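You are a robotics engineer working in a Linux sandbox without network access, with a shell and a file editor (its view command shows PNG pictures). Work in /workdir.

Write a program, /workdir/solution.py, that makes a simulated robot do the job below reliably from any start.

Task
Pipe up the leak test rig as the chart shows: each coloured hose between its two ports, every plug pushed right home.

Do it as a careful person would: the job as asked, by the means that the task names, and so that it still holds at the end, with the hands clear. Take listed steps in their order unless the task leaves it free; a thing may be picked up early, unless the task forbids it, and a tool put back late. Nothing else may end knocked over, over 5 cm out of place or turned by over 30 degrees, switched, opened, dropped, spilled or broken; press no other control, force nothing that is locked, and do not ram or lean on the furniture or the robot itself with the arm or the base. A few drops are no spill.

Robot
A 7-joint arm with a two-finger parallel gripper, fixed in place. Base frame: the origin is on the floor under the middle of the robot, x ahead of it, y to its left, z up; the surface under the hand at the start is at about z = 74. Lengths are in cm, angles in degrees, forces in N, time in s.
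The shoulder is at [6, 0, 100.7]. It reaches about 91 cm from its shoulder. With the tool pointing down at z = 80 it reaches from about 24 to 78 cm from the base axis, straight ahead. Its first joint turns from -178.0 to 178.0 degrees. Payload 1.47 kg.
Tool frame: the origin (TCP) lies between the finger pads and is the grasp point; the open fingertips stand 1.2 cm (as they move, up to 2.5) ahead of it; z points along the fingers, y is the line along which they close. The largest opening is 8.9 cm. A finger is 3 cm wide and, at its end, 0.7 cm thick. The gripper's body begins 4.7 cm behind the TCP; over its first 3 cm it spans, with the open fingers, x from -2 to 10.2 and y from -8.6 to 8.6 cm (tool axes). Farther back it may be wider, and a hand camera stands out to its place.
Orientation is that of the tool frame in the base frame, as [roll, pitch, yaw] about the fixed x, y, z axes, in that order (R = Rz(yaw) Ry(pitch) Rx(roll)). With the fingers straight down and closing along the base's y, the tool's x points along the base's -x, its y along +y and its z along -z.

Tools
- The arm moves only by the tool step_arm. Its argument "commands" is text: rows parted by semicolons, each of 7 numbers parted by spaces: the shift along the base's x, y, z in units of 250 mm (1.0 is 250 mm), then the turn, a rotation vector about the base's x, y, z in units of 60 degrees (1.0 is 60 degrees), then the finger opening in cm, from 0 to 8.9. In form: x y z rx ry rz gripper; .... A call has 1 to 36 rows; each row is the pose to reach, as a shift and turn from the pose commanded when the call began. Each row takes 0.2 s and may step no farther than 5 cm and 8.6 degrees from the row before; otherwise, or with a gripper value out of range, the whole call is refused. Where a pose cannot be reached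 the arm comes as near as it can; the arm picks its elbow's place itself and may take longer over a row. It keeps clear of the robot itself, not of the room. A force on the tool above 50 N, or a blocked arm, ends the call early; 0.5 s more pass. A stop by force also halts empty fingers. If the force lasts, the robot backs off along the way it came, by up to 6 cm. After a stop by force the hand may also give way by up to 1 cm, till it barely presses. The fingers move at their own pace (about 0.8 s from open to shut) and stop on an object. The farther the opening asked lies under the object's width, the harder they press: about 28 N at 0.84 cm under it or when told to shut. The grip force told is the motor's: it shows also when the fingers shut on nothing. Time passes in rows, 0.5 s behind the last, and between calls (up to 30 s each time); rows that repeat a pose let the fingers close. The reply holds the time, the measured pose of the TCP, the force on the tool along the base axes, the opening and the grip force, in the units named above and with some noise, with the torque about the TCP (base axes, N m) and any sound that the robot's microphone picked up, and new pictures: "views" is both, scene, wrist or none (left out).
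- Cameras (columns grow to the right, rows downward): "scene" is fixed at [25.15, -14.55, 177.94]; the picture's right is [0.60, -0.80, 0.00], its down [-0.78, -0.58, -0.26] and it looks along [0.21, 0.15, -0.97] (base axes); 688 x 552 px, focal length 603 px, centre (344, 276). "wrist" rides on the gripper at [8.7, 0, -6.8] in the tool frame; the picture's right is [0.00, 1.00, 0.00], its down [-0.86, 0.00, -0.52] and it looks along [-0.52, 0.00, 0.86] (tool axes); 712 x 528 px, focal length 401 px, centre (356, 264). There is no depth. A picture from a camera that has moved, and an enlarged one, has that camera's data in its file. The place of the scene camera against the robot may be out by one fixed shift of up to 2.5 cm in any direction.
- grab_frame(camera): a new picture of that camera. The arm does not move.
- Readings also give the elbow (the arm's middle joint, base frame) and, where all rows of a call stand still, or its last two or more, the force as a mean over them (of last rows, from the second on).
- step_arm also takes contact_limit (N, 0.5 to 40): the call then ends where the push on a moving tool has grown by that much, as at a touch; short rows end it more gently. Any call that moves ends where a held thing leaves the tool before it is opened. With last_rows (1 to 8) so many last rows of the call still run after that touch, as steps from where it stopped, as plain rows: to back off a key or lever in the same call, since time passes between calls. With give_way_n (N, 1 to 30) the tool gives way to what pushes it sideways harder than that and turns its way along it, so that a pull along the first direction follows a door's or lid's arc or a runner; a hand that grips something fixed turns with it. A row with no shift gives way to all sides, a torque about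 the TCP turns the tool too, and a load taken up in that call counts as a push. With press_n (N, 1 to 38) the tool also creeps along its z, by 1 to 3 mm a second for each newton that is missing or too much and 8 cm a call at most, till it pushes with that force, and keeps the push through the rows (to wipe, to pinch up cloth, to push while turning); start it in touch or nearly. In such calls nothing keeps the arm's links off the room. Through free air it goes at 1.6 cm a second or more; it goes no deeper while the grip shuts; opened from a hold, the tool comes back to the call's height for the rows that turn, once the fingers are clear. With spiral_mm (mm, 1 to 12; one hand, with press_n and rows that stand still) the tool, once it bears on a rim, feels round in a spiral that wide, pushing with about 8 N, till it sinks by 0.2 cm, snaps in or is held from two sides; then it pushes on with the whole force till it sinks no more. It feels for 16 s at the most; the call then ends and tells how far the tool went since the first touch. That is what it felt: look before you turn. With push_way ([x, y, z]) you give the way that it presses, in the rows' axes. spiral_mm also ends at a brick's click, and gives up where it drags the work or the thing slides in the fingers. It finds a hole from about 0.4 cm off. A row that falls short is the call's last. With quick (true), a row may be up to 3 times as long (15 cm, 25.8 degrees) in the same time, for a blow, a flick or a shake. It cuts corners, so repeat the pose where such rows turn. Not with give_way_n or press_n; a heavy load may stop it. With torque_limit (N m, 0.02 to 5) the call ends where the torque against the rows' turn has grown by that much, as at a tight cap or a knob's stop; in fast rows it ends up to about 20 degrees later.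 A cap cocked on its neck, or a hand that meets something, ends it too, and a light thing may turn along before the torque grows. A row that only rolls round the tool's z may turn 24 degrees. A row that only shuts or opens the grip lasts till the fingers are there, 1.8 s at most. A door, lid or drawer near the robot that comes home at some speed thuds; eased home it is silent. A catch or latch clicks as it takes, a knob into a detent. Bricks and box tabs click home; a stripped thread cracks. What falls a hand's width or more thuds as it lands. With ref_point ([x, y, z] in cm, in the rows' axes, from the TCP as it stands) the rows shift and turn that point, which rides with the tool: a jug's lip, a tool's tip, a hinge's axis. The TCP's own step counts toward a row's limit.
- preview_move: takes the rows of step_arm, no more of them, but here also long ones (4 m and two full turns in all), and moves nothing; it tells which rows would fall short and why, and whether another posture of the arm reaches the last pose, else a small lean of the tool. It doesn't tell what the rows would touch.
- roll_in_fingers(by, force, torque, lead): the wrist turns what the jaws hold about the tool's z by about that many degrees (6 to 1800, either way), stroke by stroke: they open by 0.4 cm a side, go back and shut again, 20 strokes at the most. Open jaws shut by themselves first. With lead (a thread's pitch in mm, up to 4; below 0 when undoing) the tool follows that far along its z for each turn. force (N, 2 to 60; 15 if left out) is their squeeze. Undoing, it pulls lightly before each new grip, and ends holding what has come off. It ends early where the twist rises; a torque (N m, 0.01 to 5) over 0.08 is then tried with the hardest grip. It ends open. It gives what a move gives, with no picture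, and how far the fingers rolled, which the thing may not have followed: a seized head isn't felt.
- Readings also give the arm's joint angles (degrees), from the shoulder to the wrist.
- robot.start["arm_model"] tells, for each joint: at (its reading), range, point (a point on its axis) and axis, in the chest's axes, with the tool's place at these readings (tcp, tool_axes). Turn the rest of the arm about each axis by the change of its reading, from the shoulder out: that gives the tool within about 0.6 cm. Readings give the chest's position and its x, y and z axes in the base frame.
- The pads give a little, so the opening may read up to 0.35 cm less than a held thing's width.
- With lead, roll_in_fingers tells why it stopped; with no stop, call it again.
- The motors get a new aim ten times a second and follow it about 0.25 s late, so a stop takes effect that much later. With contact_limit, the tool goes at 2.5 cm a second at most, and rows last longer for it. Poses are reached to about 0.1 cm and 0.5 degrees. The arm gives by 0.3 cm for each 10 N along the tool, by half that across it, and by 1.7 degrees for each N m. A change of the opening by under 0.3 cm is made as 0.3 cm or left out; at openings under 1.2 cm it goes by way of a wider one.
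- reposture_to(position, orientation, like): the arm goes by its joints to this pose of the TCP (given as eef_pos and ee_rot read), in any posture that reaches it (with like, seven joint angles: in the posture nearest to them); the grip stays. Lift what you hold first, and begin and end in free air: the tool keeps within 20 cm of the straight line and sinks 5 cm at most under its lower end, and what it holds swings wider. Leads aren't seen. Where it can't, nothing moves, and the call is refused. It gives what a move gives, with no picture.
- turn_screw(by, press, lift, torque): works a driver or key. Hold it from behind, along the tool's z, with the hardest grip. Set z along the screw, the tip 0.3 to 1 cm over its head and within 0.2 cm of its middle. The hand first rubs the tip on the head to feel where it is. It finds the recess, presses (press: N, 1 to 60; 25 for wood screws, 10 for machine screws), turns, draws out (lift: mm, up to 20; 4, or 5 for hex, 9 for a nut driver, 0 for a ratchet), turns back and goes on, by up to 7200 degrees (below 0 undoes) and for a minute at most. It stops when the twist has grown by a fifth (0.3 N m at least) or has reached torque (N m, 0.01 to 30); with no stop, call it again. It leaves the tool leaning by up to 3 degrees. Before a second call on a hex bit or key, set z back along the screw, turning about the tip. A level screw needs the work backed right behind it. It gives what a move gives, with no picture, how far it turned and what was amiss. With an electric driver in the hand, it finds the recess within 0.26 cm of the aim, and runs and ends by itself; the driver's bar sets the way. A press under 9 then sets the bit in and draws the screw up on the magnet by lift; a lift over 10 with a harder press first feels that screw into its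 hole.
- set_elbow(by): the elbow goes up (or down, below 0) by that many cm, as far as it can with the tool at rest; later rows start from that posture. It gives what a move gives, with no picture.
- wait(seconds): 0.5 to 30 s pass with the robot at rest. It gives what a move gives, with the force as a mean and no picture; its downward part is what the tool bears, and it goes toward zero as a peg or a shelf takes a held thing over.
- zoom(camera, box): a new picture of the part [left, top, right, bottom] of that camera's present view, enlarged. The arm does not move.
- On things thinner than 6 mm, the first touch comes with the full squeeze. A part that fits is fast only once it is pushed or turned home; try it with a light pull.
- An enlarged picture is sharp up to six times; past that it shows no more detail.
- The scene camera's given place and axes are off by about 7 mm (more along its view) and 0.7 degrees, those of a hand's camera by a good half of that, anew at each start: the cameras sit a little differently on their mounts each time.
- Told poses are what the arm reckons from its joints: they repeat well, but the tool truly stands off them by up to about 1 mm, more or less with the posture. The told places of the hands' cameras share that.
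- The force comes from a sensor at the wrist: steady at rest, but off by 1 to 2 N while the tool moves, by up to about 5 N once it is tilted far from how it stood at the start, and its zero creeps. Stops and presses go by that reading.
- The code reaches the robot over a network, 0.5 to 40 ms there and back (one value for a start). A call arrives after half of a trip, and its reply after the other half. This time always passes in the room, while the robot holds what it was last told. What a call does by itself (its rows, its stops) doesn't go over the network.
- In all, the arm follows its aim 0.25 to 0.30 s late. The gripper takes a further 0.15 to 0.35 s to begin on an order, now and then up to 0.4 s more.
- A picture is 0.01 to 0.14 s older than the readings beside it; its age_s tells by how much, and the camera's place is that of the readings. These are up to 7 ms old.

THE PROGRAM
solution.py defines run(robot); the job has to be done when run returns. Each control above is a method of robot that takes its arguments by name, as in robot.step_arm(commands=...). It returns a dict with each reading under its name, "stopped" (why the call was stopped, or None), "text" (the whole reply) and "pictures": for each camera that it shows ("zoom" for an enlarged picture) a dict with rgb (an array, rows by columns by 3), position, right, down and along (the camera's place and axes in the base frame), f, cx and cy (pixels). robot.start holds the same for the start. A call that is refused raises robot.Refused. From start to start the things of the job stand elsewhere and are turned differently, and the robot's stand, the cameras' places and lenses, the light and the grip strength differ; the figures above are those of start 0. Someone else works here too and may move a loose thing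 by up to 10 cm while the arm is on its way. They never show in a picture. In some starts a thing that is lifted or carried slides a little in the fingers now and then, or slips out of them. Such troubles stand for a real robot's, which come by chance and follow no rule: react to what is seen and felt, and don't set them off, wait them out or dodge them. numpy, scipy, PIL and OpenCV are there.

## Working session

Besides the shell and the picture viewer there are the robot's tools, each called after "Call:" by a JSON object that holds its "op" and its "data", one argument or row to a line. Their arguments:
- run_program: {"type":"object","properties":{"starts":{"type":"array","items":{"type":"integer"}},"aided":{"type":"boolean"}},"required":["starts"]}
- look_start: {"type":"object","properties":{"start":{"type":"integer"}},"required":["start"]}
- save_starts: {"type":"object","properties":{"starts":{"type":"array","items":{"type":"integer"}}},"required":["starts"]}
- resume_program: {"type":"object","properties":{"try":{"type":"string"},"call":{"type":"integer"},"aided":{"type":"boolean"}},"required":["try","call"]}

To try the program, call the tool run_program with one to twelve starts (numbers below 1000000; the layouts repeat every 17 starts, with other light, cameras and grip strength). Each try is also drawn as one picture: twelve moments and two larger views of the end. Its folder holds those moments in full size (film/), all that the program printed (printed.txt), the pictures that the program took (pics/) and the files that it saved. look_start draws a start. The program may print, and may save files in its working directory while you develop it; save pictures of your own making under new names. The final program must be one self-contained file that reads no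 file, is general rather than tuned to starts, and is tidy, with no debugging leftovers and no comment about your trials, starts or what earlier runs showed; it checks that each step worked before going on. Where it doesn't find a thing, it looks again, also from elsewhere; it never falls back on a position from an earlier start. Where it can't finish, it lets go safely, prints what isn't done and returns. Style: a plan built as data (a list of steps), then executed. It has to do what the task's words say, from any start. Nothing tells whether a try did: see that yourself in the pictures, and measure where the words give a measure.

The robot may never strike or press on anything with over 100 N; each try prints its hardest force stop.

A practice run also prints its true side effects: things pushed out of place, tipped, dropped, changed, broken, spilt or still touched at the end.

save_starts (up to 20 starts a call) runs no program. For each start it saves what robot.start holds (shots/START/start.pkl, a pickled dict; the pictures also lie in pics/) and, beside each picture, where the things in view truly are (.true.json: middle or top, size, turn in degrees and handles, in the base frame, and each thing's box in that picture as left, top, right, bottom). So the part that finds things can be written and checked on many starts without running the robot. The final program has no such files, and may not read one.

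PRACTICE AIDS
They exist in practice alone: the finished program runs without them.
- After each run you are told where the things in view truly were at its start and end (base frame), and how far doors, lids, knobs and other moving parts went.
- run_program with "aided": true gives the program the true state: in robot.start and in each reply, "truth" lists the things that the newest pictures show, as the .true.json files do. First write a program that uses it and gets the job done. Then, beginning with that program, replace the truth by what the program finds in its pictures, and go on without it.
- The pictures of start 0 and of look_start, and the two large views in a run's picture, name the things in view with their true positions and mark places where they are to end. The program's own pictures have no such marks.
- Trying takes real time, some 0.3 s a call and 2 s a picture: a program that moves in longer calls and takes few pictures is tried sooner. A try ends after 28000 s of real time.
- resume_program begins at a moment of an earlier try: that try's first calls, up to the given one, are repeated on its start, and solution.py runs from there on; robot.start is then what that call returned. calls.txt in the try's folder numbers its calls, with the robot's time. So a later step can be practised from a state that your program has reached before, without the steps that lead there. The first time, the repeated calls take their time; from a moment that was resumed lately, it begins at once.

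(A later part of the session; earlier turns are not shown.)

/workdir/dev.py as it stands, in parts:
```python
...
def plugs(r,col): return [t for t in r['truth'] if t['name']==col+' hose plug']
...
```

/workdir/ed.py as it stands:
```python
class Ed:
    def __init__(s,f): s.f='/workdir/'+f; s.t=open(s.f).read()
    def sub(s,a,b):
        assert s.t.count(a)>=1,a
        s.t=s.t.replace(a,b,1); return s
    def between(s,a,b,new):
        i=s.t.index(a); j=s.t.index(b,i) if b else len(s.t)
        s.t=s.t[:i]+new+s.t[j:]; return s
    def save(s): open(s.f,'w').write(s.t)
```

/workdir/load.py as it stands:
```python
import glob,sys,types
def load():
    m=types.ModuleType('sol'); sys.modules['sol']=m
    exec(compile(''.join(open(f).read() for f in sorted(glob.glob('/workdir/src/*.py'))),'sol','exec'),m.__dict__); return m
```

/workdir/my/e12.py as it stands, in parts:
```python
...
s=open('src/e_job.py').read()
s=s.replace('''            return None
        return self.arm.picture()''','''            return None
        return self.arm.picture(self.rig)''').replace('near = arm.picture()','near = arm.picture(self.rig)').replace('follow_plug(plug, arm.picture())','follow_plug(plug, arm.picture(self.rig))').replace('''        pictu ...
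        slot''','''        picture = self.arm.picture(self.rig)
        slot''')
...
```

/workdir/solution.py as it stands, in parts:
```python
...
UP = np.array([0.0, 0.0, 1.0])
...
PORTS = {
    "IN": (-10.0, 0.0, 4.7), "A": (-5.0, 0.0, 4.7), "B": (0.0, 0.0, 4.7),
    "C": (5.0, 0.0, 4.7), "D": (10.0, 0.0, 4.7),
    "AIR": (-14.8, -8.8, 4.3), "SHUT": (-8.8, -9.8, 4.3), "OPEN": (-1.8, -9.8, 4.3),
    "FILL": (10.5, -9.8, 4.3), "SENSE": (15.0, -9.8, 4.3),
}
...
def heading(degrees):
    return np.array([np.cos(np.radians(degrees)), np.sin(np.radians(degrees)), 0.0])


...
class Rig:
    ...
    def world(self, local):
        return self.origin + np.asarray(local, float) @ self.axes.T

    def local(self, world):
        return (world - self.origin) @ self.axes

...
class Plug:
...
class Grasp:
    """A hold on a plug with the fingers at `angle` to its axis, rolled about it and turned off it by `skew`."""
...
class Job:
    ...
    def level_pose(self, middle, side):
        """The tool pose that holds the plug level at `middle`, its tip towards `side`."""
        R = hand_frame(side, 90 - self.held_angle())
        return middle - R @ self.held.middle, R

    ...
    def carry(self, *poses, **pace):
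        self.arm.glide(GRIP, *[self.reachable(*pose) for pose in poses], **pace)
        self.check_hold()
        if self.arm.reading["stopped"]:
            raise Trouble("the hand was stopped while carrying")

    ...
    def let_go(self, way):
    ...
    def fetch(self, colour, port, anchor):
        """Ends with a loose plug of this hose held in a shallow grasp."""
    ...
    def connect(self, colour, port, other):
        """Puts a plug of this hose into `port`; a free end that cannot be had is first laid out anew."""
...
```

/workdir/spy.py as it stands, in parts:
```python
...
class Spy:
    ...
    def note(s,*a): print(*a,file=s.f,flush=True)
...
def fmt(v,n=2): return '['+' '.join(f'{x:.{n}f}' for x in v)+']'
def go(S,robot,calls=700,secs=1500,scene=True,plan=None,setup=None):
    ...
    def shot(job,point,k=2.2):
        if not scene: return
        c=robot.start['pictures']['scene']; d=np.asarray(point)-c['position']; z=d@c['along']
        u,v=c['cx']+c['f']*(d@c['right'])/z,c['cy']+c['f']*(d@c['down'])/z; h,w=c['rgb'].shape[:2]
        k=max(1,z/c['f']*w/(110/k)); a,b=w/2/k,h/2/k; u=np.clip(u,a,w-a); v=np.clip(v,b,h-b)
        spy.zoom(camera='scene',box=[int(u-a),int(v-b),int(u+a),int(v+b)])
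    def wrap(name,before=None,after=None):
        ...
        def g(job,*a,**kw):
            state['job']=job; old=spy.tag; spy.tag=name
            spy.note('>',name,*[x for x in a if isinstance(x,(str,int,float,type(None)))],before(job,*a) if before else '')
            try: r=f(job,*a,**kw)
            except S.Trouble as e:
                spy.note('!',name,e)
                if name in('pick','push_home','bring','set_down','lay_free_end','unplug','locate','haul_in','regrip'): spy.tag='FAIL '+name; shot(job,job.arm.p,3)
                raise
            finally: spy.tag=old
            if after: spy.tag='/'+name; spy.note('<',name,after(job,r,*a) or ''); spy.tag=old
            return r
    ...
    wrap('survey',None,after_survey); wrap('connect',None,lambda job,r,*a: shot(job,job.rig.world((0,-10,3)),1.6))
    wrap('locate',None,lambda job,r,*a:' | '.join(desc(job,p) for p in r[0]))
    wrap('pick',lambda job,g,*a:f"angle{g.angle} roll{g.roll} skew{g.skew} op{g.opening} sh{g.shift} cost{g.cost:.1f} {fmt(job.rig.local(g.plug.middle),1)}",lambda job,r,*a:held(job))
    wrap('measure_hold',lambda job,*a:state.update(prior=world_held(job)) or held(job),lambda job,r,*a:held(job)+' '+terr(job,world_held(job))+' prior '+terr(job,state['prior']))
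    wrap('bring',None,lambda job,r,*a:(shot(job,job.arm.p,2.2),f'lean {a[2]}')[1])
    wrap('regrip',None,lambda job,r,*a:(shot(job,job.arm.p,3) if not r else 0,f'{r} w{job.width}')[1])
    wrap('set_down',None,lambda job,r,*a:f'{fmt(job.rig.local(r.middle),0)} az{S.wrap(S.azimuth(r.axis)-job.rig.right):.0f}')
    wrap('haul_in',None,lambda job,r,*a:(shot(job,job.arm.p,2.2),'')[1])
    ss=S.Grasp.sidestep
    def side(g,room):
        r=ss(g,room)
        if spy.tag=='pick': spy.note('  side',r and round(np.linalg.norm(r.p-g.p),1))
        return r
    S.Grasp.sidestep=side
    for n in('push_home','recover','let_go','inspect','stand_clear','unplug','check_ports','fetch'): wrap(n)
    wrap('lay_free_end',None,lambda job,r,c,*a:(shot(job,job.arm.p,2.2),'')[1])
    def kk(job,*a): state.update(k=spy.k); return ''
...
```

View /workdir/my/sheet.png

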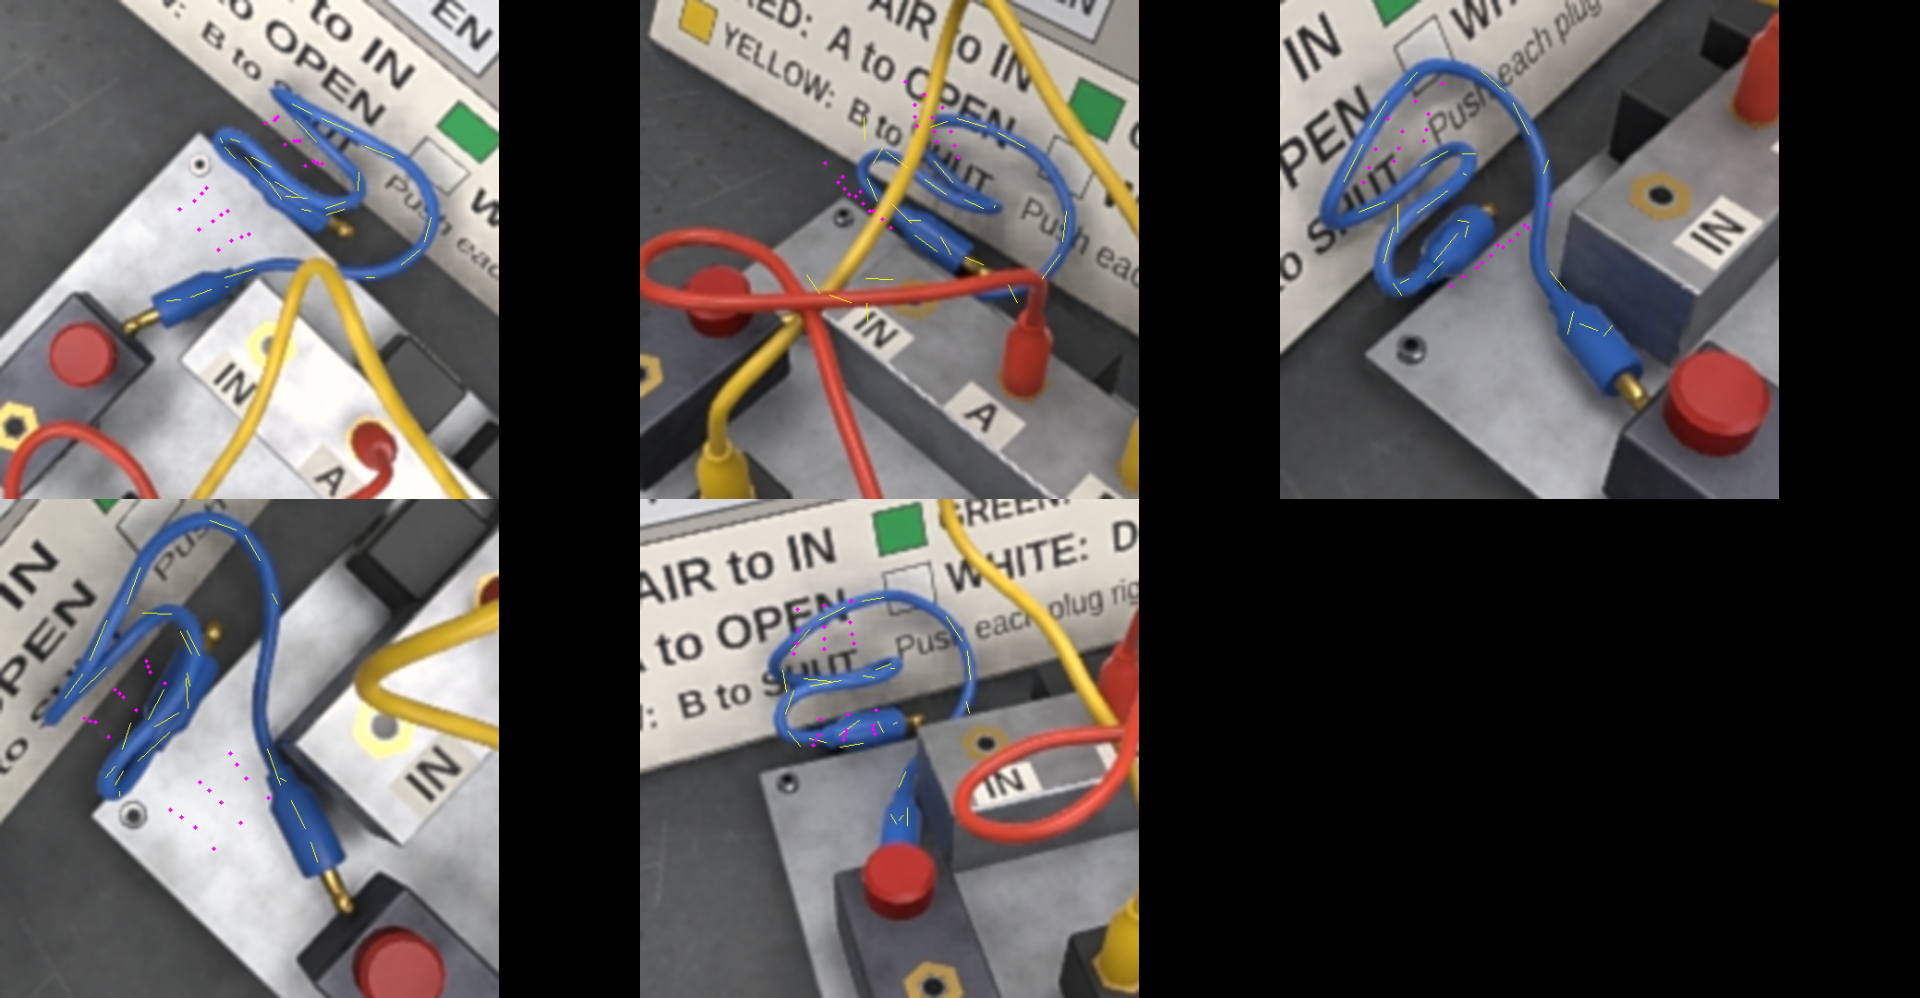

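```bash
cd /workdir; python3 - <<'E'
from ed import Ed
e=Ed('spy.py')
e.sub("'haul_in','regrip')","'haul_in','regrip','take_hose','trail_out')")
e.sub("    ss=S.Grasp.sidestep","""    wrap('take_hose',None,lambda job,r,*a:(shot(job,job.arm.p,2.2),f'{r} w{job.width}')[1])
    wrap('trail_out',None,lambda job,r,*a:(shot(job,job.arm.p,1.8),'')[1]); wrap('haul_out')
    hg=S.hose_grasp
    def hgrasp(st,near,pics,room,*a):
        g=hg(st,near,pics,room,*a); spy.note('  hose',len(pics),len(st),g and f'{fmt(room.rig.local(g.plug.middle),1)} a{g.angle} r{g.roll} o{g.opening} c{g.cost:.1f}'); return g
    S.hose_grasp=hgrasp
    ss=S.Grasp.sidestep""")
e.save()
E
cat > my/dev_drop.py <<'E'
import sys,pickle,numpy as np
sys.path.insert(0,'/workdir')
from load import load; S=load()
import spy
CASES={8:('blue',(-13,4),0),2:('white',(0,-5),3),5:('green',(10,5),3),1:('red',(-5,-5),3),
       16:('white','stem',1),6:('red','hang',0),11:('red','hang',0),13:('yellow',(0,6),0),
       0:('blue',(12,-4),3),3:('green','stem',1),14:('white',(-4,6),3),15:('yellow','hang',0)}
def which(robot):
    c=np.array(robot.start['pictures']['scene']['position'])
    return min(range(34),key=lambda k:np.linalg.norm(pickle.load(open(f'/workdir/shots/{k}/start.pkl','rb'))['pictures']['scene']['position']-c))
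def run(robot):
    k=which(robot); colour,spot,misses=CASES[k%17]; print('case',k,colour,spot,misses)
    front=[f for c,f,b in S.CHART if c==colour][0]
    def setup(S,sp):
        sv=S.Job.survey
        def survey(job):
            sv(job); rig,arm=job.rig,job.arm
            if spot=='stem':
                cg=S.Job.choose_grasp; n=[0]
                def choose(job,plugs,pics,port,anchor):
                    n[0]+=1
                    if n[0]>1: return cg(job,plugs,pics,port,anchor)
                    g=S.Grasp(plugs[0],90,0,0,1.6,S.STEM_SHIFT); g.cost=0; return g
                S.Job.choose_grasp=choose
            elif spot=='hang':
                job.connect(colour,front,[b for c,f,b in S.CHART if c==colour][0])
                job.fetch(colour,front,front); u=S.PORTS[front][0]
                job.carry(job.level_pose(rig.world((u+3,-30,7)),rig.right-90),job.level_pose(rig.world((u+4,-38,4)),rig.right-90),step=2)
                job.let_go(S.UP); job.hints[colour]=[S.Plug(colour,rig.world((u+4,-34,0)),S.heading(rig.right-90),1.0)]; misses_=1
            else:
                job.fetch(colour,front,None); side=rig.right
                job.carry((np.r_[arm.p[:2],rig.table+38],arm.R),job.level_pose(rig.world((spot[0]-3,spot[1]-1,38)),side),ease=5)
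                job.carry(*[job.level_pose(rig.world((spot[0]+du,spot[1]-1,w)),side) for du,w in ((-3,28),(3,20),(0,11))],step=1.5)
                job.let_go(S.UP); job.hints[colour]=[S.Plug(colour,rig.world((*spot,1)),S.heading(side),1.0)]
            job.misses[colour]=1 if spot=='hang' else misses
            sp.note('== SET UP')
        S.Job.survey=survey
    spy.go(S,robot,calls=520,secs=900,plan=lambda p:[s for s in p if s[0]=='connect' and s[1]==colour],setup=setup)
E
cp my/dev_drop.py solution.py
```

```text
(no output)
```

Call:
{"op": "run_program", "data": {
  "starts": [8,2,5,1,16,6,11,13,0,3,14,15],
  "aided": true
}}

```text
start 8: the program ran to its end; ended at 193 s after 148 calls; force stops 0; side effects: none; picture: runs/031_start8/film.png
truly, at the start (base frame, cm): blue air hose middle [29.8, 65.6, 75.2]; blue hose plug middle [26.0, 60.4, 74.7], turned -40.0 degrees; blue hose plug middle [29.2, 57.6, 74.7], turned -41.0 degrees; red air hose middle [68.2, 30.3, 75.0]; red hose plug middle [60.1, 24.5, 74.9], turned 116.0 degrees; red hose plug middle [61.2, 22.2, 74.7], turned 144.0 degrees; yellow air hose middle [22.5, 72.5, 74.5]; yellow hose plug middle [11.7, 69.8, 74.8], turned -65.0 degrees; yellow hose plug middle [14.5, 65.5, 75.2], turned -63.0 degrees; green air hose middle [18.0, 68.2, 74.5]; green hose plug middle [14.0, 58.7, 74.7], turned -11.0 degrees; green hose plug middle [17.2, 57.3, 74.7], turned -12.0 degrees; white air hose middle [66.7, 23.0, 74.9]; white hose plug middle [66.1, 12.5, 74.8], turned 8.0 degrees; white hose plug middle [69.5, 12.7, 74.8], turned 4.0 degrees; hose chart middle [50.5, 65.2, 87.3], turned -41.0 degrees
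truly, at the end (base frame, cm): blue air hose middle [35.5, 48.5, 85.4]; blue hose plug middle [40.8, 51.8, 79.6], turned 58.0 degrees; blue hose plug middle [31.2, 49.0, 79.2], turned 46.0 degrees; red air hose middle [68.2, 30.3, 75.0]; red hose plug middle [60.1, 24.5, 74.9], turned 116.0 degrees; red hose plug middle [61.2, 22.2, 74.7], turned 144.0 degrees; yellow air hose middle [22.5, 72.5, 74.5]; yellow hose plug middle [11.8, 69.8, 74.8], turned -65.0 degrees; yellow hose plug middle [14.5, 65.5, 75.2], turned -62.0 degrees; green air hose middle [17.8, 68.4, 74.5]; green hose plug middle [13.9, 58.7, 74.7], turned -12.0 degrees; green hose plug middle [15.4, 58.0, 74.7], turned -23.0 degrees; white air hose middle [66.7, 23.0, 74.9]; white hose plug middle [66.1, 12.5, 74.8], turned 8.0 degrees; white hose plug middle [69.5, 12.7, 74.8], turned 4.0 degrees
case 8 blue (-13, 4) 0
All five hoses are piped up.
filled 2 {} clock 192.7 calls 148 real 408

start 2: the program ran to its end; ended at 422 s after 308 calls; force stops 0; side effects: none; picture: runs/031_start2/film.png
truly, at the start (base frame, cm): blue air hose middle [31.1, 44.1, 74.4]; blue hose plug middle [28.1, 38.9, 74.7], turned -70.0 degrees; blue hose plug middle [29.5, 34.9, 74.7], turned -70.0 degrees; red air hose middle [57.9, 20.0, 74.3]; red hose plug middle [48.2, 14.7, 74.7], turned -36.0 degrees; red hose plug middle [51.6, 12.2, 74.7], turned -36.0 degrees; yellow air hose middle [16.2, 62.6, 74.5]; yellow hose plug middle [6.9, 57.3, 74.7], turned -50.0 degrees; yellow hose plug middle [8.8, 55.0, 74.7], turned -54.0 degrees; green air hose middle [21.7, 56.7, 74.3]; green hose plug middle [17.2, 46.8, 74.7], turned -15.0 degrees; green hose plug middle [21.3, 46.1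, 74.7], turned -14.0 degrees; white air hose middle [79.0, 28.9, 74.3]; white hose plug middle [74.2, 19.3, 74.7], turned -16.0 degrees; white hose plug middle [78.2, 18.2, 74.7], turned -16.0 degrees
truly, at the end (base frame, cm): blue air hose middle [31.1, 44.0, 74.3]; blue hose plug middle [28.1, 38.8, 74.8], turned -72.0 degrees; blue hose plug middle [29.5, 34.9, 74.8], turned -69.0 degrees; red air hose middle [57.9, 19.9, 74.3]; red hose plug middle [48.2, 14.7, 74.8], turned -36.0 degrees; red hose plug middle [51.6, 12.2, 74.8], turned -39.0 degrees; yellow air hose middle [16.2, 62.6, 74.5]; yellow hose plug middle [6.9, 57.3, 74.7], turned -50.0 degrees; yellow hose plug middle [8.8, 55.0, 74.7], turned -54.0 degrees; green air hose middle [21.7, 56.7, 74.3]; green hose plug middle [17.2, 46.8, 74.7], turned -15.0 degrees; green hose plug middle [21.3, 46.1, 74.7], turned -14.0 degrees; white air hose middle [56.5, 36.5, 88.5]; white hose plug middle [55.4, 30.4, 79.2], turned 21.0 degrees; white hose plug middle [62.0, 37.7, 79.6], turned 101.0 degrees
case 2 white (0, -5) 3
connect white FILL: something is under the fingers
connect white FILL: something is under the fingers
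connect white FILL: something is under the fingers
connect white FILL: something is under the fingers
connect white FILL: something is under the fingers
connect white FILL: something is under the fingers
connect white FILL: something is under the fingers
connect white FILL: something is under the fingers
All five hoses are piped up.
filled 2 {} clock 421.8 calls 308 real 688

start 5: the program ran to its end; ended at 230 s after 171 calls; force stops 0; side effects: none; picture: runs/031_start5/film.png
truly, at the start (base frame, cm): blue air hose middle [34.8, 61.0, 74.3]; blue hose plug middle [26.7, 53.9, 74.8], turned -32.0 degrees; blue hose plug middle [30.3, 51.7, 74.7], turned -32.0 degrees; red air hose middle [65.0, 24.6, 74.3]; red hose plug middle [57.6, 16.5, 74.7], turned -24.0 degrees; red hose plug middle [61.4, 14.8, 74.7], turned -25.0 degrees; yellow air hose middle [22.0, 67.6, 74.3]; yellow hose plug middle [11.7, 64.6, 74.7], turned -63.0 degrees; yellow hose plug middle [13.6, 60.9, 74.7], turned -63.0 degrees; green air hose middle [25.0, 49.0, 74.4]; green hose plug middle [22.2, 43.8, 74.7], turned -77.0 degrees; green hose plug middle [23.2, 39.7, 74.7], turned -77.0 degrees; white air hose middle [68.3, 11.6, 74.3]; white hose plug middle [61.8, 3.1, 74.7], turned -26.0 degrees; white hose plug middle [65.6, 1.2, 74.7], turned -26.0 degrees; hose chart middle [59.4, 63.0, 87.3], turned -38.0 degrees
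truly, at the end (base frame, cm): blue air hose middle [34.9, 60.9, 74.3]; blue hose plug middle [27.1, 53.6, 74.7], turned -29.0 degrees; blue hose plug middle [30.3, 51.7, 74.7], turned -32.0 degrees; red air hose middle [65.0, 24.6, 74.3]; red hose plug middle [57.6, 16.5, 74.7], turned -24.0 degrees; red hose plug middle [61.4, 14.8, 74.7], turned -25.0 degrees; yellow air hose middle [22.0, 67.6, 74.3]; yellow hose plug middle [11.7, 64.6, 74.7], turned -63.0 degrees; yellow hose plug middle [13.6, 60.9, 74.7], turned -63.0 degrees; green air hose middle [50.1, 31.4, 84.3]; green hose plug middle [54.9, 37.7, 79.6], turned 55.0 degrees; green hose plug middle [55.1, 23.7, 79.2], turned 47.0 degrees; white air hose middle [68.3, 11.6, 74.3]; white hose plug middle [61.8, 3.1, 74.7], turned -26.0 degrees; white hose plug middle [65.6, 1.2, 74.7], turned -26.0 degrees
case 5 green (10, 5) 3
connect green SENSE: the plug slipped out
connect green C: the fingers did not shut on the plug alone
All five hoses are piped up.
filled 2 {} clock 230.5 calls 171 real 442

start 1: the program ran to its end; ended at 219 s after 155 calls; force stops 0; side effects: none; picture: runs/031_start1/film.png
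truly, at the start (base frame, cm): blue air hose middle [40.4, 7.5, 74.3]; blue hose plug middle [30.3, 9.1, 74.7], turned -98.0 degrees; blue hose plug middle [29.7, 5.0, 74.7], turned -98.0 degrees; red air hose middle [40.6, -31.1, 74.3]; red hose plug middle [31.3, -26.9, 74.7], turned -64.0 degrees; red hose plug middle [33.1, -30.6, 74.7], turned -64.0 degrees; yellow air hose middle [53.9, 28.6, 74.3]; yellow hose plug middle [44.0, 32.9, 74.7], turned -102.0 degrees; yellow hose plug middle [43.1, 28.8, 74.7], turned -102.0 degrees; green air hose middle [47.9, 15.2, 74.3]; green hose plug middle [39.1, 21.4, 74.7], turned -114.0 degrees; green hose plug middle [37.4, 17.6, 74.7], turned -114.0 degrees; white air hose middle [48.0, -47.2, 74.3]; white hose plug middle [38.0, -43.3, 74.7], turned -100.0 degrees; white hose plug middle [37.3, -47.4, 74.7], turned -100.0 degrees
truly, at the end (base frame, cm): blue air hose middle [40.5, 7.4, 74.3]; blue hose plug middle [30.4, 9.0, 74.8], turned -99.0 degrees; blue hose plug middle [29.7, 5.0, 74.8], turned -98.0 degrees; red air hose middle [48.3, -4.1, 83.1]; red hose plug middle [45.7, -10.4, 79.2], turned 164.0 degrees; red hose plug middle [55.5, -7.2, 79.6], turned 163.0 degrees; yellow air hose middle [53.8, 28.6, 74.3]; yellow hose plug middle [44.0, 32.9, 74.7], turned -102.0 degrees; yellow hose plug middle [43.0, 28.8, 74.8], turned -102.0 degrees; green air hose middle [48.0, 15.8, 74.4]; green hose plug middle [39.0, 21.4, 74.8], turned -113.0 degrees; green hose plug middle [37.5, 18.3, 74.8], turned -113.0 degrees; white air hose middle [48.0, -47.2, 74.3]; white hose plug middle [38.0, -43.3, 74.7], turned -100.0 degrees; white hose plug middle [37.3, -47.4, 74.7], turned -100.0 degrees
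case 1 red (-5, -5) 3
All five hoses are piped up.
filled 2 {} clock 218.8 calls 155 real 441

start 16: the program ran to its end; ended at 195 s after 150 calls; force stops 0; side effects: none; picture: runs/031_start16/film.png
truly, at the start (base frame, cm): blue air hose middle [29.5, 51.5, 74.3]; blue hose plug middle [22.4, 43.3, 74.7], turned -30.0 degrees; blue hose plug middle [26.1, 41.3, 74.7], turned -30.0 degrees; red air hose middle [71.8, 30.3, 74.3]; red hose plug middle [64.2, 22.7, 74.7], turned -34.0 degrees; red hose plug middle [67.6, 20.5, 74.8], turned -35.0 degrees; yellow air hose middle [20.8, 58.0, 74.3]; yellow hose plug middle [13.6, 51.1, 74.7], turned -50.0 degrees; yellow hose plug middle [16.3, 47.9, 74.7], turned -50.0 degrees; green air hose middle [28.2, 61.0, 74.3]; green hose plug middle [21.1, 53.0, 74.7], turned -30.0 degrees; green hose plug middle [24.7, 50.9, 74.7], turned -30.0 degrees; white air hose middle [70.4, 17.0, 74.3]; white hose plug middle [59.7, 16.5, 74.7], turned -77.0 degrees; white hose plug middle [60.7, 12.5, 74.7], turned -76.0 degrees
truly, at the end (base frame, cm): blue air hose middle [29.5, 51.5, 74.3]; blue hose plug middle [22.4, 43.3, 74.7], turned -30.0 degrees; blue hose plug middle [26.1, 41.3, 74.7], turned -30.0 degrees; red air hose middle [71.8, 30.3, 74.3]; red hose plug middle [64.2, 22.7, 74.7], turned -34.0 degrees; red hose plug middle [67.5, 20.5, 74.8], turned -36.0 degrees; yellow air hose middle [20.8, 58.0, 74.3]; yellow hose plug middle [13.6, 51.1, 74.7], turned -50.0 degrees; yellow hose plug middle [16.3, 47.9, 74.7], turned -50.0 degrees; green air hose middle [28.2, 61.0, 74.3]; green hose plug middle [21.1, 53.0, 74.7], turned -30.0 degrees; green hose plug middle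 [24.7, 50.9, 74.7], turned -30.0 degrees; white air hose middle [62.2, 30.8, 86.2]; white hose plug middle [55.4, 30.4, 79.2], turned -125.0 degrees; white hose plug middle [62.0, 37.7, 79.6], turned -85.0 degrees
case 16 white stem 1
connect white FILL: the plug slipped out
All five hoses are piped up.
filled 2 {} clock 194.7 calls 150 real 385

start 6: the program ran to its end; ended at 175 s after 133 calls; force stops 0; side effects: none; picture: runs/031_start6/film.png
truly, at the start (base frame, cm): blue air hose middle [40.9, 14.4, 74.3]; blue hose plug middle [30.2, 15.9, 74.7], turned -87.0 degrees; blue hose plug middle [30.4, 11.7, 74.7], turned -87.0 degrees; red air hose middle [39.0, -30.6, 74.3]; red hose plug middle [28.9, -26.9, 74.7], turned -98.0 degrees; red hose plug middle [28.2, -31.1, 74.7], turned -98.0 degrees; yellow air hose middle [37.8, 22.4, 74.3]; yellow hose plug middle [27.3, 25.0, 74.7], turned -92.0 degrees; yellow hose plug middle [27.2, 20.8, 74.7], turned -92.0 degrees; green air hose middle [50.3, 27.3, 74.3]; green hose plug middle [39.9, 30.2, 74.7], turned -95.0 degrees; green hose plug middle [39.6, 26.0, 74.7], turned -95.0 degrees; white air hose middle [47.1, -39.5, 74.3]; white hose plug middle [37.3, -43.9, 74.7], turned -54.0 degrees; white hose plug middle [39.8, -47.3, 74.7], turned -54.0 degrees; hose chart middle [70.9, -5.8, 87.3], turned -80.0 degrees
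truly, at the end (base frame, cm): blue air hose middle [40.9, 14.4, 74.3]; blue hose plug middle [30.2, 15.9, 74.7], turned -87.0 degrees; blue hose plug middle [30.4, 11.7, 74.7], turned -87.0 degrees; red air hose middle [44.9, 0.1, 87.1]; red hose plug middle [50.5, -2.2, 79.6], turned -29.0 degrees; red hose plug middle [40.7, -5.4, 79.2], turned -2.0 degrees; yellow air hose middle [37.8, 22.4, 74.3]; yellow hose plug middle [27.3, 25.0, 74.7], turned -92.0 degrees; yellow hose plug middle [27.2, 20.8, 74.7], turned -92.0 degrees; green air hose middle [50.3, 27.3, 74.3]; green hose plug middle [39.9, 30.2, 74.7], turned -95.0 degrees; green hose plug middle [39.6, 26.0, 74.7], turned -95.0 degrees; white air hose middle [47.1, -39.5, 74.3]; white hose plug middle [37.3, -43.9, 74.7], turned -54.0 degrees; white hose plug middle [39.8, -47.3, 74.7], turned -54.0 degrees
case 6 red hang 0
All five hoses are piped up.
filled 2 {} clock 175.4 calls 130 real 330

start 11: the program ran to its end; ended at 219 s after 176 calls; force stops 0; side effects: none; picture: runs/031_start11/film.png
truly, at the start (base frame, cm): blue air hose middle [26.5, 64.3, 74.4]; blue hose plug middle [16.3, 60.7, 74.8], turned -60.0 degrees; blue hose plug middle [18.5, 57.0, 74.7], turned -59.0 degrees; red air hose middle [59.5, 26.9, 74.3]; red hose plug middle [50.4, 21.3, 74.7], turned -47.0 degrees; red hose plug middle [53.2, 18.2, 74.7], turned -47.0 degrees; yellow air hose middle [6.7, 56.3, 74.3]; yellow hose plug middle [-3.8, 57.1, 74.7], turned -79.0 degrees; yellow hose plug middle [-3.7, 52.3, 74.7], turned -81.0 degrees; green air hose middle [13.5, 57.1, 74.5]; green hose plug middle [4.6, 51.0, 74.8], turned -45.0 degrees; green hose plug middle [7.2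, 48.4, 74.7], turned -47.0 degrees; white air hose middle [75.8, 15.3, 74.3]; white hose plug middle [65.1, 15.8, 74.7], turned -81.0 degrees; white hose plug middle [65.7, 11.6, 74.7], turned -81.0 degrees; hose chart middle [63.2, 53.1, 87.3], turned -53.0 degrees
truly, at the end (base frame, cm): blue air hose middle [26.5, 64.3, 74.4]; blue hose plug middle [16.3, 60.7, 74.8], turned -60.0 degrees; blue hose plug middle [18.5, 57.0, 74.7], turned -59.0 degrees; red air hose middle [36.9, 42.9, 88.4]; red hose plug middle [37.3, 48.3, 79.6], turned 66.0 degrees; red hose plug middle [32.6, 39.1, 79.2], turned 43.0 degrees; yellow air hose middle [6.7, 56.3, 74.3]; yellow hose plug middle [-3.8, 57.1, 74.7], turned -79.0 degrees; yellow hose plug middle [-3.7, 52.3, 74.7], turned -81.0 degrees; green air hose middle [13.5, 57.1, 74.5]; green hose plug middle [4.6, 51.0, 74.8], turned -45.0 degrees; green hose plug middle [7.2, 48.4, 74.7], turned -47.0 degrees; white air hose middle [75.8, 15.3, 74.3]; white hose plug middle [65.1, 15.8, 74.7], turned -81.0 degrees; white hose plug middle [65.7, 11.6, 74.7], turned -81.0 degrees
case 11 red hang 0
All five hoses are piped up.
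filled 2 {} clock 219.1 calls 167 real 435

start 13: the program ran to its end; ended at 360 s after 262 calls; force stops 0; side effects: none; picture: runs/031_start13/film.png
truly, at the start (base frame, cm): blue air hose middle [28.2, 54.1, 74.3]; blue hose plug middle [19.0, 51.1, 74.7], turned -80.0 degrees; blue hose plug middle [19.8, 47.0, 74.7], turned -80.0 degrees; red air hose middle [67.2, 22.5, 74.5]; red hose plug middle [56.2, 22.0, 74.7], turned -77.0 degrees; red hose plug middle [57.9, 17.4, 74.8], turned -74.0 degrees; yellow air hose middle [17.1, 58.3, 74.7]; yellow hose plug middle [7.7, 53.0, 74.7], turned -47.0 degrees; yellow hose plug middle [10.5, 49.9, 74.7], turned -47.0 degrees; green air hose middle [20.2, 70.3, 74.3]; green hose plug middle [14.7, 61.0, 74.7], turned -19.0 degrees; green hose plug middle [18.7, 59.6, 74.7], turned -19.0 degrees; white air hose middle [58.1, 18.1, 74.3]; white hose plug middle [47.4, 17.0, 74.7], turned -74.0 degrees; white hose plug middle [48.7, 13.0, 74.7], turned -73.0 degrees
truly, at the end (base frame, cm): blue air hose middle [28.2, 54.1, 74.3]; blue hose plug middle [19.0, 51.0, 74.8], turned -77.0 degrees; blue hose plug middle [19.8, 47.0, 74.8], turned -79.0 degrees; red air hose middle [67.2, 22.5, 74.5]; red hose plug middle [56.2, 22.0, 74.7], turned -77.0 degrees; red hose plug middle [57.9, 17.4, 74.8], turned -74.0 degrees; yellow air hose middle [45.1, 41.8, 83.1]; yellow hose plug middle [34.8, 44.0, 79.2], turned 141.0 degrees; yellow hose plug middle [47.9, 44.8, 79.6], turned 137.0 degrees; green air hose middle [20.2, 70.3, 74.4]; green hose plug middle [14.7, 61.0, 74.8], turned -19.0 degrees; green hose plug middle [18.7, 59.6, 74.8], turned -19.0 degrees; white air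 hose middle [58.1, 18.1, 74.3]; white hose plug middle [47.4, 17.0, 74.7], turned -74.0 degrees; white hose plug middle [48.7, 13.0, 74.7], turned -73.0 degrees
case 13 yellow (0, 6) 0
connect yellow SHUT: the plug does not lie fit for a grasp
connect yellow SHUT: the plug does not lie fit for a grasp
connect yellow B: the plug does not lie fit for a grasp
connect yellow B: the plug does not lie fit for a grasp
connect yellow B: the plug is no longer where it was seen
All five hoses are piped up.
filled 2 {} clock 359.6 calls 262 real 611

start 0: the program ran to its end; ended at 248 s after 168 calls; force stops 0; side effects: none; picture: runs/031_start0/film.png
truly, at the start (base frame, cm): blue air hose middle [39.6, 20.5, 74.5]; blue hose plug middle [30.5, 18.1, 74.7], turned -86.0 degrees; blue hose plug middle [30.8, 13.9, 74.7], turned -86.0 degrees; red air hose middle [41.1, -21.4, 74.3]; red hose plug middle [30.4, -19.5, 74.7], turned -64.0 degrees; red hose plug middle [32.2, -23.2, 74.7], turned -64.0 degrees; yellow air hose middle [44.0, 37.6, 74.3]; yellow hose plug middle [34.8, 43.2, 74.7], turned -110.0 degrees; yellow hose plug middle [33.4, 39.2, 74.7], turned -110.0 degrees; green air hose middle [51.8, 21.7, 74.3]; green hose plug middle [41.1, 22.8, 74.8], turned -85.0 degrees; green hose plug middle [41.5, 18.6, 74.8], turned -85.0 degrees; white air hose middle [43.6, -37.8, 74.3]; white hose plug middle [34.4, -32.3, 74.7], turned -109.0 degrees; white hose plug middle [33.0, -36.3, 74.7], turned -109.0 degrees
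truly, at the end (base frame, cm): blue air hose middle [54.0, 14.5, 85.2]; blue hose plug middle [55.5, 7.8, 79.6], turned -103.0 degrees; blue hose plug middle [46.7, 12.6, 79.2], turned 23.0 degrees; red air hose middle [41.1, -21.4, 74.3]; red hose plug middle [30.4, -19.5, 74.7], turned -64.0 degrees; red hose plug middle [32.2, -23.2, 74.7], turned -64.0 degrees; yellow air hose middle [44.0, 37.6, 74.3]; yellow hose plug middle [34.8, 43.2, 74.7], turned -110.0 degrees; yellow hose plug middle [33.4, 39.2, 74.7], turned -110.0 degrees; green air hose middle [51.8, 21.7, 74.3]; green hose plug middle [41.2, 22.6, 74.8], turned -82.0 degrees; green hose plug middle [41.6, 18.6, 74.7], turned -85.0 degrees; white air hose middle [43.6, -37.8, 74.3]; white hose plug middle [34.4, -32.3, 74.7], turned -109.0 degrees; white hose plug middle [33.0, -36.3, 74.7], turned -109.0 degrees
case 0 blue (12, -4) 3
All five hoses are piped up.
filled 2 {} clock 248.4 calls 168 real 470

start 3: the program ran to its end; ended at 173 s after 139 calls; force stops 0; side effects: none; picture: runs/031_start3/film.png
truly, at the start (base frame, cm): blue air hose middle [30.0, 63.3, 74.3]; blue hose plug middle [21.2, 57.2, 74.7], turned -44.0 degrees; blue hose plug middle [24.2, 54.2, 74.7], turned -44.0 degrees; red air hose middle [58.9, 25.2, 74.3]; red hose plug middle [51.8, 17.0, 74.7], turned -23.0 degrees; red hose plug middle [55.6, 15.3, 74.7], turned -23.0 degrees; yellow air hose middle [15.0, 61.9, 74.7]; yellow hose plug middle [5.5, 57.6, 74.7], turned -59.0 degrees; yellow hose plug middle [7.7, 54.0, 74.7], turned -59.0 degrees; green air hose middle [21.8, 73.1, 74.3]; green hose plug middle [15.3, 64.6, 74.7], turned -26.0 degrees; green hose plug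 middle [19.0, 62.7, 74.7], turned -26.0 degrees; white air hose middle [62.5, 10.6, 74.3]; white hose plug middle [53.3, 4.9, 74.7], turned -47.0 degrees; white hose plug middle [56.2, 1.9, 74.7], turned -47.0 degrees
truly, at the end (base frame, cm): blue air hose middle [30.0, 63.3, 74.4]; blue hose plug middle [21.2, 57.2, 74.8], turned -44.0 degrees; blue hose plug middle [24.2, 54.2, 74.8], turned -44.0 degrees; red air hose middle [59.8, 25.3, 74.3]; red hose plug middle [51.8, 17.9, 74.8], turned -27.0 degrees; red hose plug middle [57.3, 14.7, 74.8], turned -19.0 degrees; yellow air hose middle [24.0, 67.3, 74.5]; yellow hose plug middle [13.7, 68.6, 74.8], turned -91.0 degrees; yellow hose plug middle [13.6, 66.0, 74.8], turned -98.0 degrees; green air hose middle [56.3, 35.7, 84.8]; green hose plug middle [51.6, 27.2, 79.2], turned -129.0 degrees; green hose plug middle [51.4, 41.2, 79.6], turned -113.0 degrees; white air hose middle [62.5, 10.6, 74.3]; white hose plug middle [53.3, 4.9, 74.7], turned -47.0 degrees; white hose plug middle [56.2, 1.9, 74.7], turned -47.0 degrees
case 3 green stem 1
All five hoses are piped up.
filled 2 {} clock 173.0 calls 139 real 365

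start 14: the program ran to its end; ended at 256 s after 192 calls; force stops 0; side effects: none; picture: runs/031_start14/film.png
truly, at the start (base frame, cm): blue air hose middle [24.3, 40.8, 74.3]; blue hose plug middle [14.7, 35.8, 74.7], turned -51.0 degrees; blue hose plug middle [17.4, 32.6, 74.7], turned -51.0 degrees; red air hose middle [57.1, 8.1, 74.5]; red hose plug middle [46.5, 7.1, 74.7], turned -75.0 degrees; red hose plug middle [47.5, 3.4, 74.7], turned -75.0 degrees; yellow air hose middle [16.8, 50.2, 74.3]; yellow hose plug middle [6.2, 48.5, 74.7], turned -70.0 degrees; yellow hose plug middle [7.4, 45.2, 74.7], turned -74.0 degrees; green air hose middle [26.9, 48.9, 74.6]; green hose plug middle [16.8, 45.7, 74.7], turned 103.0 degrees; green hose plug middle [18.5, 43.6, 74.9], turned 133.0 degrees; white air hose middle [64.0, 10.2, 74.4]; white hose plug middle [57.1, 2.3, 74.8], turned -29.0 degrees; white hose plug middle [58.9, 0.9, 74.7], turned -41.0 degrees
truly, at the end (base frame, cm): blue air hose middle [24.3, 40.8, 74.3]; blue hose plug middle [14.7, 35.8, 74.7], turned -51.0 degrees; blue hose plug middle [17.4, 32.6, 74.7], turned -51.0 degrees; red air hose middle [57.7, 7.4, 74.4]; red hose plug middle [47.1, 7.3, 74.8], turned -77.0 degrees; red hose plug middle [48.0, 2.3, 74.8], turned -74.0 degrees; yellow air hose middle [16.8, 50.2, 74.3]; yellow hose plug middle [6.2, 48.5, 74.7], turned -70.0 degrees; yellow hose plug middle [7.4, 45.2, 74.7], turned -74.0 degrees; green air hose middle [26.9, 48.9, 74.6]; green hose plug middle [16.8, 45.7, 74.7], turned 103.0 degrees; green hose plug middle [18.5, 43.6, 74.9], turned 133.0 degrees; white air hose middle [58.1, 20.8, 87.1]; white hose plug middle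 [58.5, 27.1, 79.6], turned 106.0 degrees; white hose plug middle [51.9, 19.8, 79.2], turned 46.0 degrees
case 14 white (-4, 6) 3
All five hoses are piped up.
filled 2 {} clock 255.6 calls 192 real 477

start 15: the program ran to its end; ended at 363 s after 286 calls; force stops 1, the hardest at 68 N; side effects: none; picture: runs/031_start15/film.png
truly, at the start (base frame, cm): blue air hose middle [30.2, 42.1, 74.3]; blue hose plug middle [26.3, 32.6, 74.7], turned -20.0 degrees; blue hose plug middle [30.2, 31.1, 74.7], turned -20.0 degrees; red air hose middle [76.7, 20.0, 74.4]; red hose plug middle [66.3, 15.8, 74.8], turned -60.0 degrees; red hose plug middle [70.1, 11.8, 74.7], turned -54.0 degrees; yellow air hose middle [25.6, 72.7, 74.3]; yellow hose plug middle [19.5, 63.8, 74.7], turned -23.0 degrees; yellow hose plug middle [23.3, 62.2, 74.7], turned -23.0 degrees; green air hose middle [22.8, 53.8, 74.3]; green hose plug middle [17.0, 44.7, 74.7], turned -20.0 degrees; green hose plug middle [20.9, 43.3, 74.7], turned -20.0 degrees; white air hose middle [66.8, 16.0, 74.3]; white hose plug middle [60.5, 7.2, 74.7], turned -24.0 degrees; white hose plug middle [64.4, 5.6, 74.7], turned -28.0 degrees
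truly, at the end (base frame, cm): blue air hose middle [28.5, 43.4, 74.3]; blue hose plug middle [18.7, 38.0, 74.8], turned -53.0 degrees; blue hose plug middle [27.6, 31.7, 74.8], turned -28.0 degrees; red air hose middle [76.8, 20.2, 74.4]; red hose plug middle [66.2, 16.6, 74.8], turned -58.0 degrees; red hose plug middle [70.1, 11.8, 74.8], turned -54.0 degrees; yellow air hose middle [46.7, 33.9, 87.3]; yellow hose plug middle [41.8, 37.0, 79.2], turned 87.0 degrees; yellow hose plug middle [55.0, 37.7, 79.6], turned 130.0 degrees; green air hose middle [22.9, 53.8, 74.3]; green hose plug middle [17.7, 44.4, 74.7], turned -16.0 degrees; green hose plug middle [20.5, 43.6, 74.8], turned -25.0 degrees; white air hose middle [66.7, 16.1, 74.3]; white hose plug middle [60.5, 7.2, 74.7], turned -24.0 degrees; white hose plug middle [64.4, 5.7, 74.8], turned -25.0 degrees
case 15 yellow hang 0
survey: the hand was stopped while carrying
connect yellow B: the plug is no longer where it was seen
All five hoses are piped up.
filled 2 {} clock 362.7 calls 276 real 728
```

```bash
cd /workdir; ls; ls runs | tail -30; wc -l src/*.py; cat tr.sh
```

```text
__pycache__
ba0.py
col.py
dev.py
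ed.py
exp.py
exp2.py
fake.py
g.py
load.py
my
pics
prof.py
psheet.py
runs
seg.py
sheet.py
shots
solution.py
spy.py
src
start0
t1.py
t10.py
t11.py
t12.py
t13.py
t14.py
t15.py
t16.py
t17.py
t18.py
t19.py
t2.py
t20.py
t21.py
t22.py
t23.py
t24.py
t25.py
t26.py
t27.py
t28.py
t29.py
t3.py
t30.py
t31.py
t32.py
t33.py
t34.py
t35.py
t36.py
t4.py
t5.py
t6.py
t7.py
t8.py
t9.py
tr.sh
029_start14
029_start18
029_start2
029_start5
029_start6
029_start8
030_start100
030_start101
030_start102
030_start103
030_start104
030_start105
030_start106
030_start107
030_start108
030_start109
030_start110
030_start111
031_start0
031_start1
031_start11
031_start13
031_start14
031_start15
031_start16
031_start2
031_start3
031_start5
031_start6
031_start8
  354 src/a_base.py
   91 src/b_rig.py
  261 src/c_plug.py
  302 src/d_room.py
  801 src/e_job.py
 1809 total
#!/bin/bash
# short view of a trace
grep -v '^   [0-9]' $1/trace.txt | grep -v '^> \(locate\|lay_free\|let_go\|push_home\|recover\|measure\|bring\|survey\|enter\|work_in\|seat\|fetch\|stand\|inspect\|set_down\|regrip\)\|^    [a-z]\|^< connect\|^< lay_free\|REFUSED\|^< pick\|^< bring lean 0\|^! \(connect\|push_home\)\|TEXT' | sed -e 's/ prior err.*//' -e 's/^< measure_hold held//' -e 's/^< locate//' -e 's/^> pick/  pick/' -e 's/ err\[[^]]*\] yaw[-0-9]* tilt[0-9]*\/[0-9]* |/ |/' -e '/ az/s/ err\[.*//' -e 's/ yaw[-0-9]* tilt[0-9]*\// T/' -e 's/angle/a/;s/ roll/ r/;s/ skew/ k/;s/ op3.0//;s/ sh0.0//;/pick a/s/ \[.*//' -e 's/^< enter sunk/  enter/;s/^< work_in/  in/;s/^< seat/  seat/;s/^< bring//' -e 's/^> connect \([a-z]*\) \([A-Z]*\) .*/\n\2:/' | grep -v '^  lift' | tr '\n' '~' | sed -e 's/~~/\n/g' -e 's/~ */; /g' | cut -c1-${2:-900}; echo
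```

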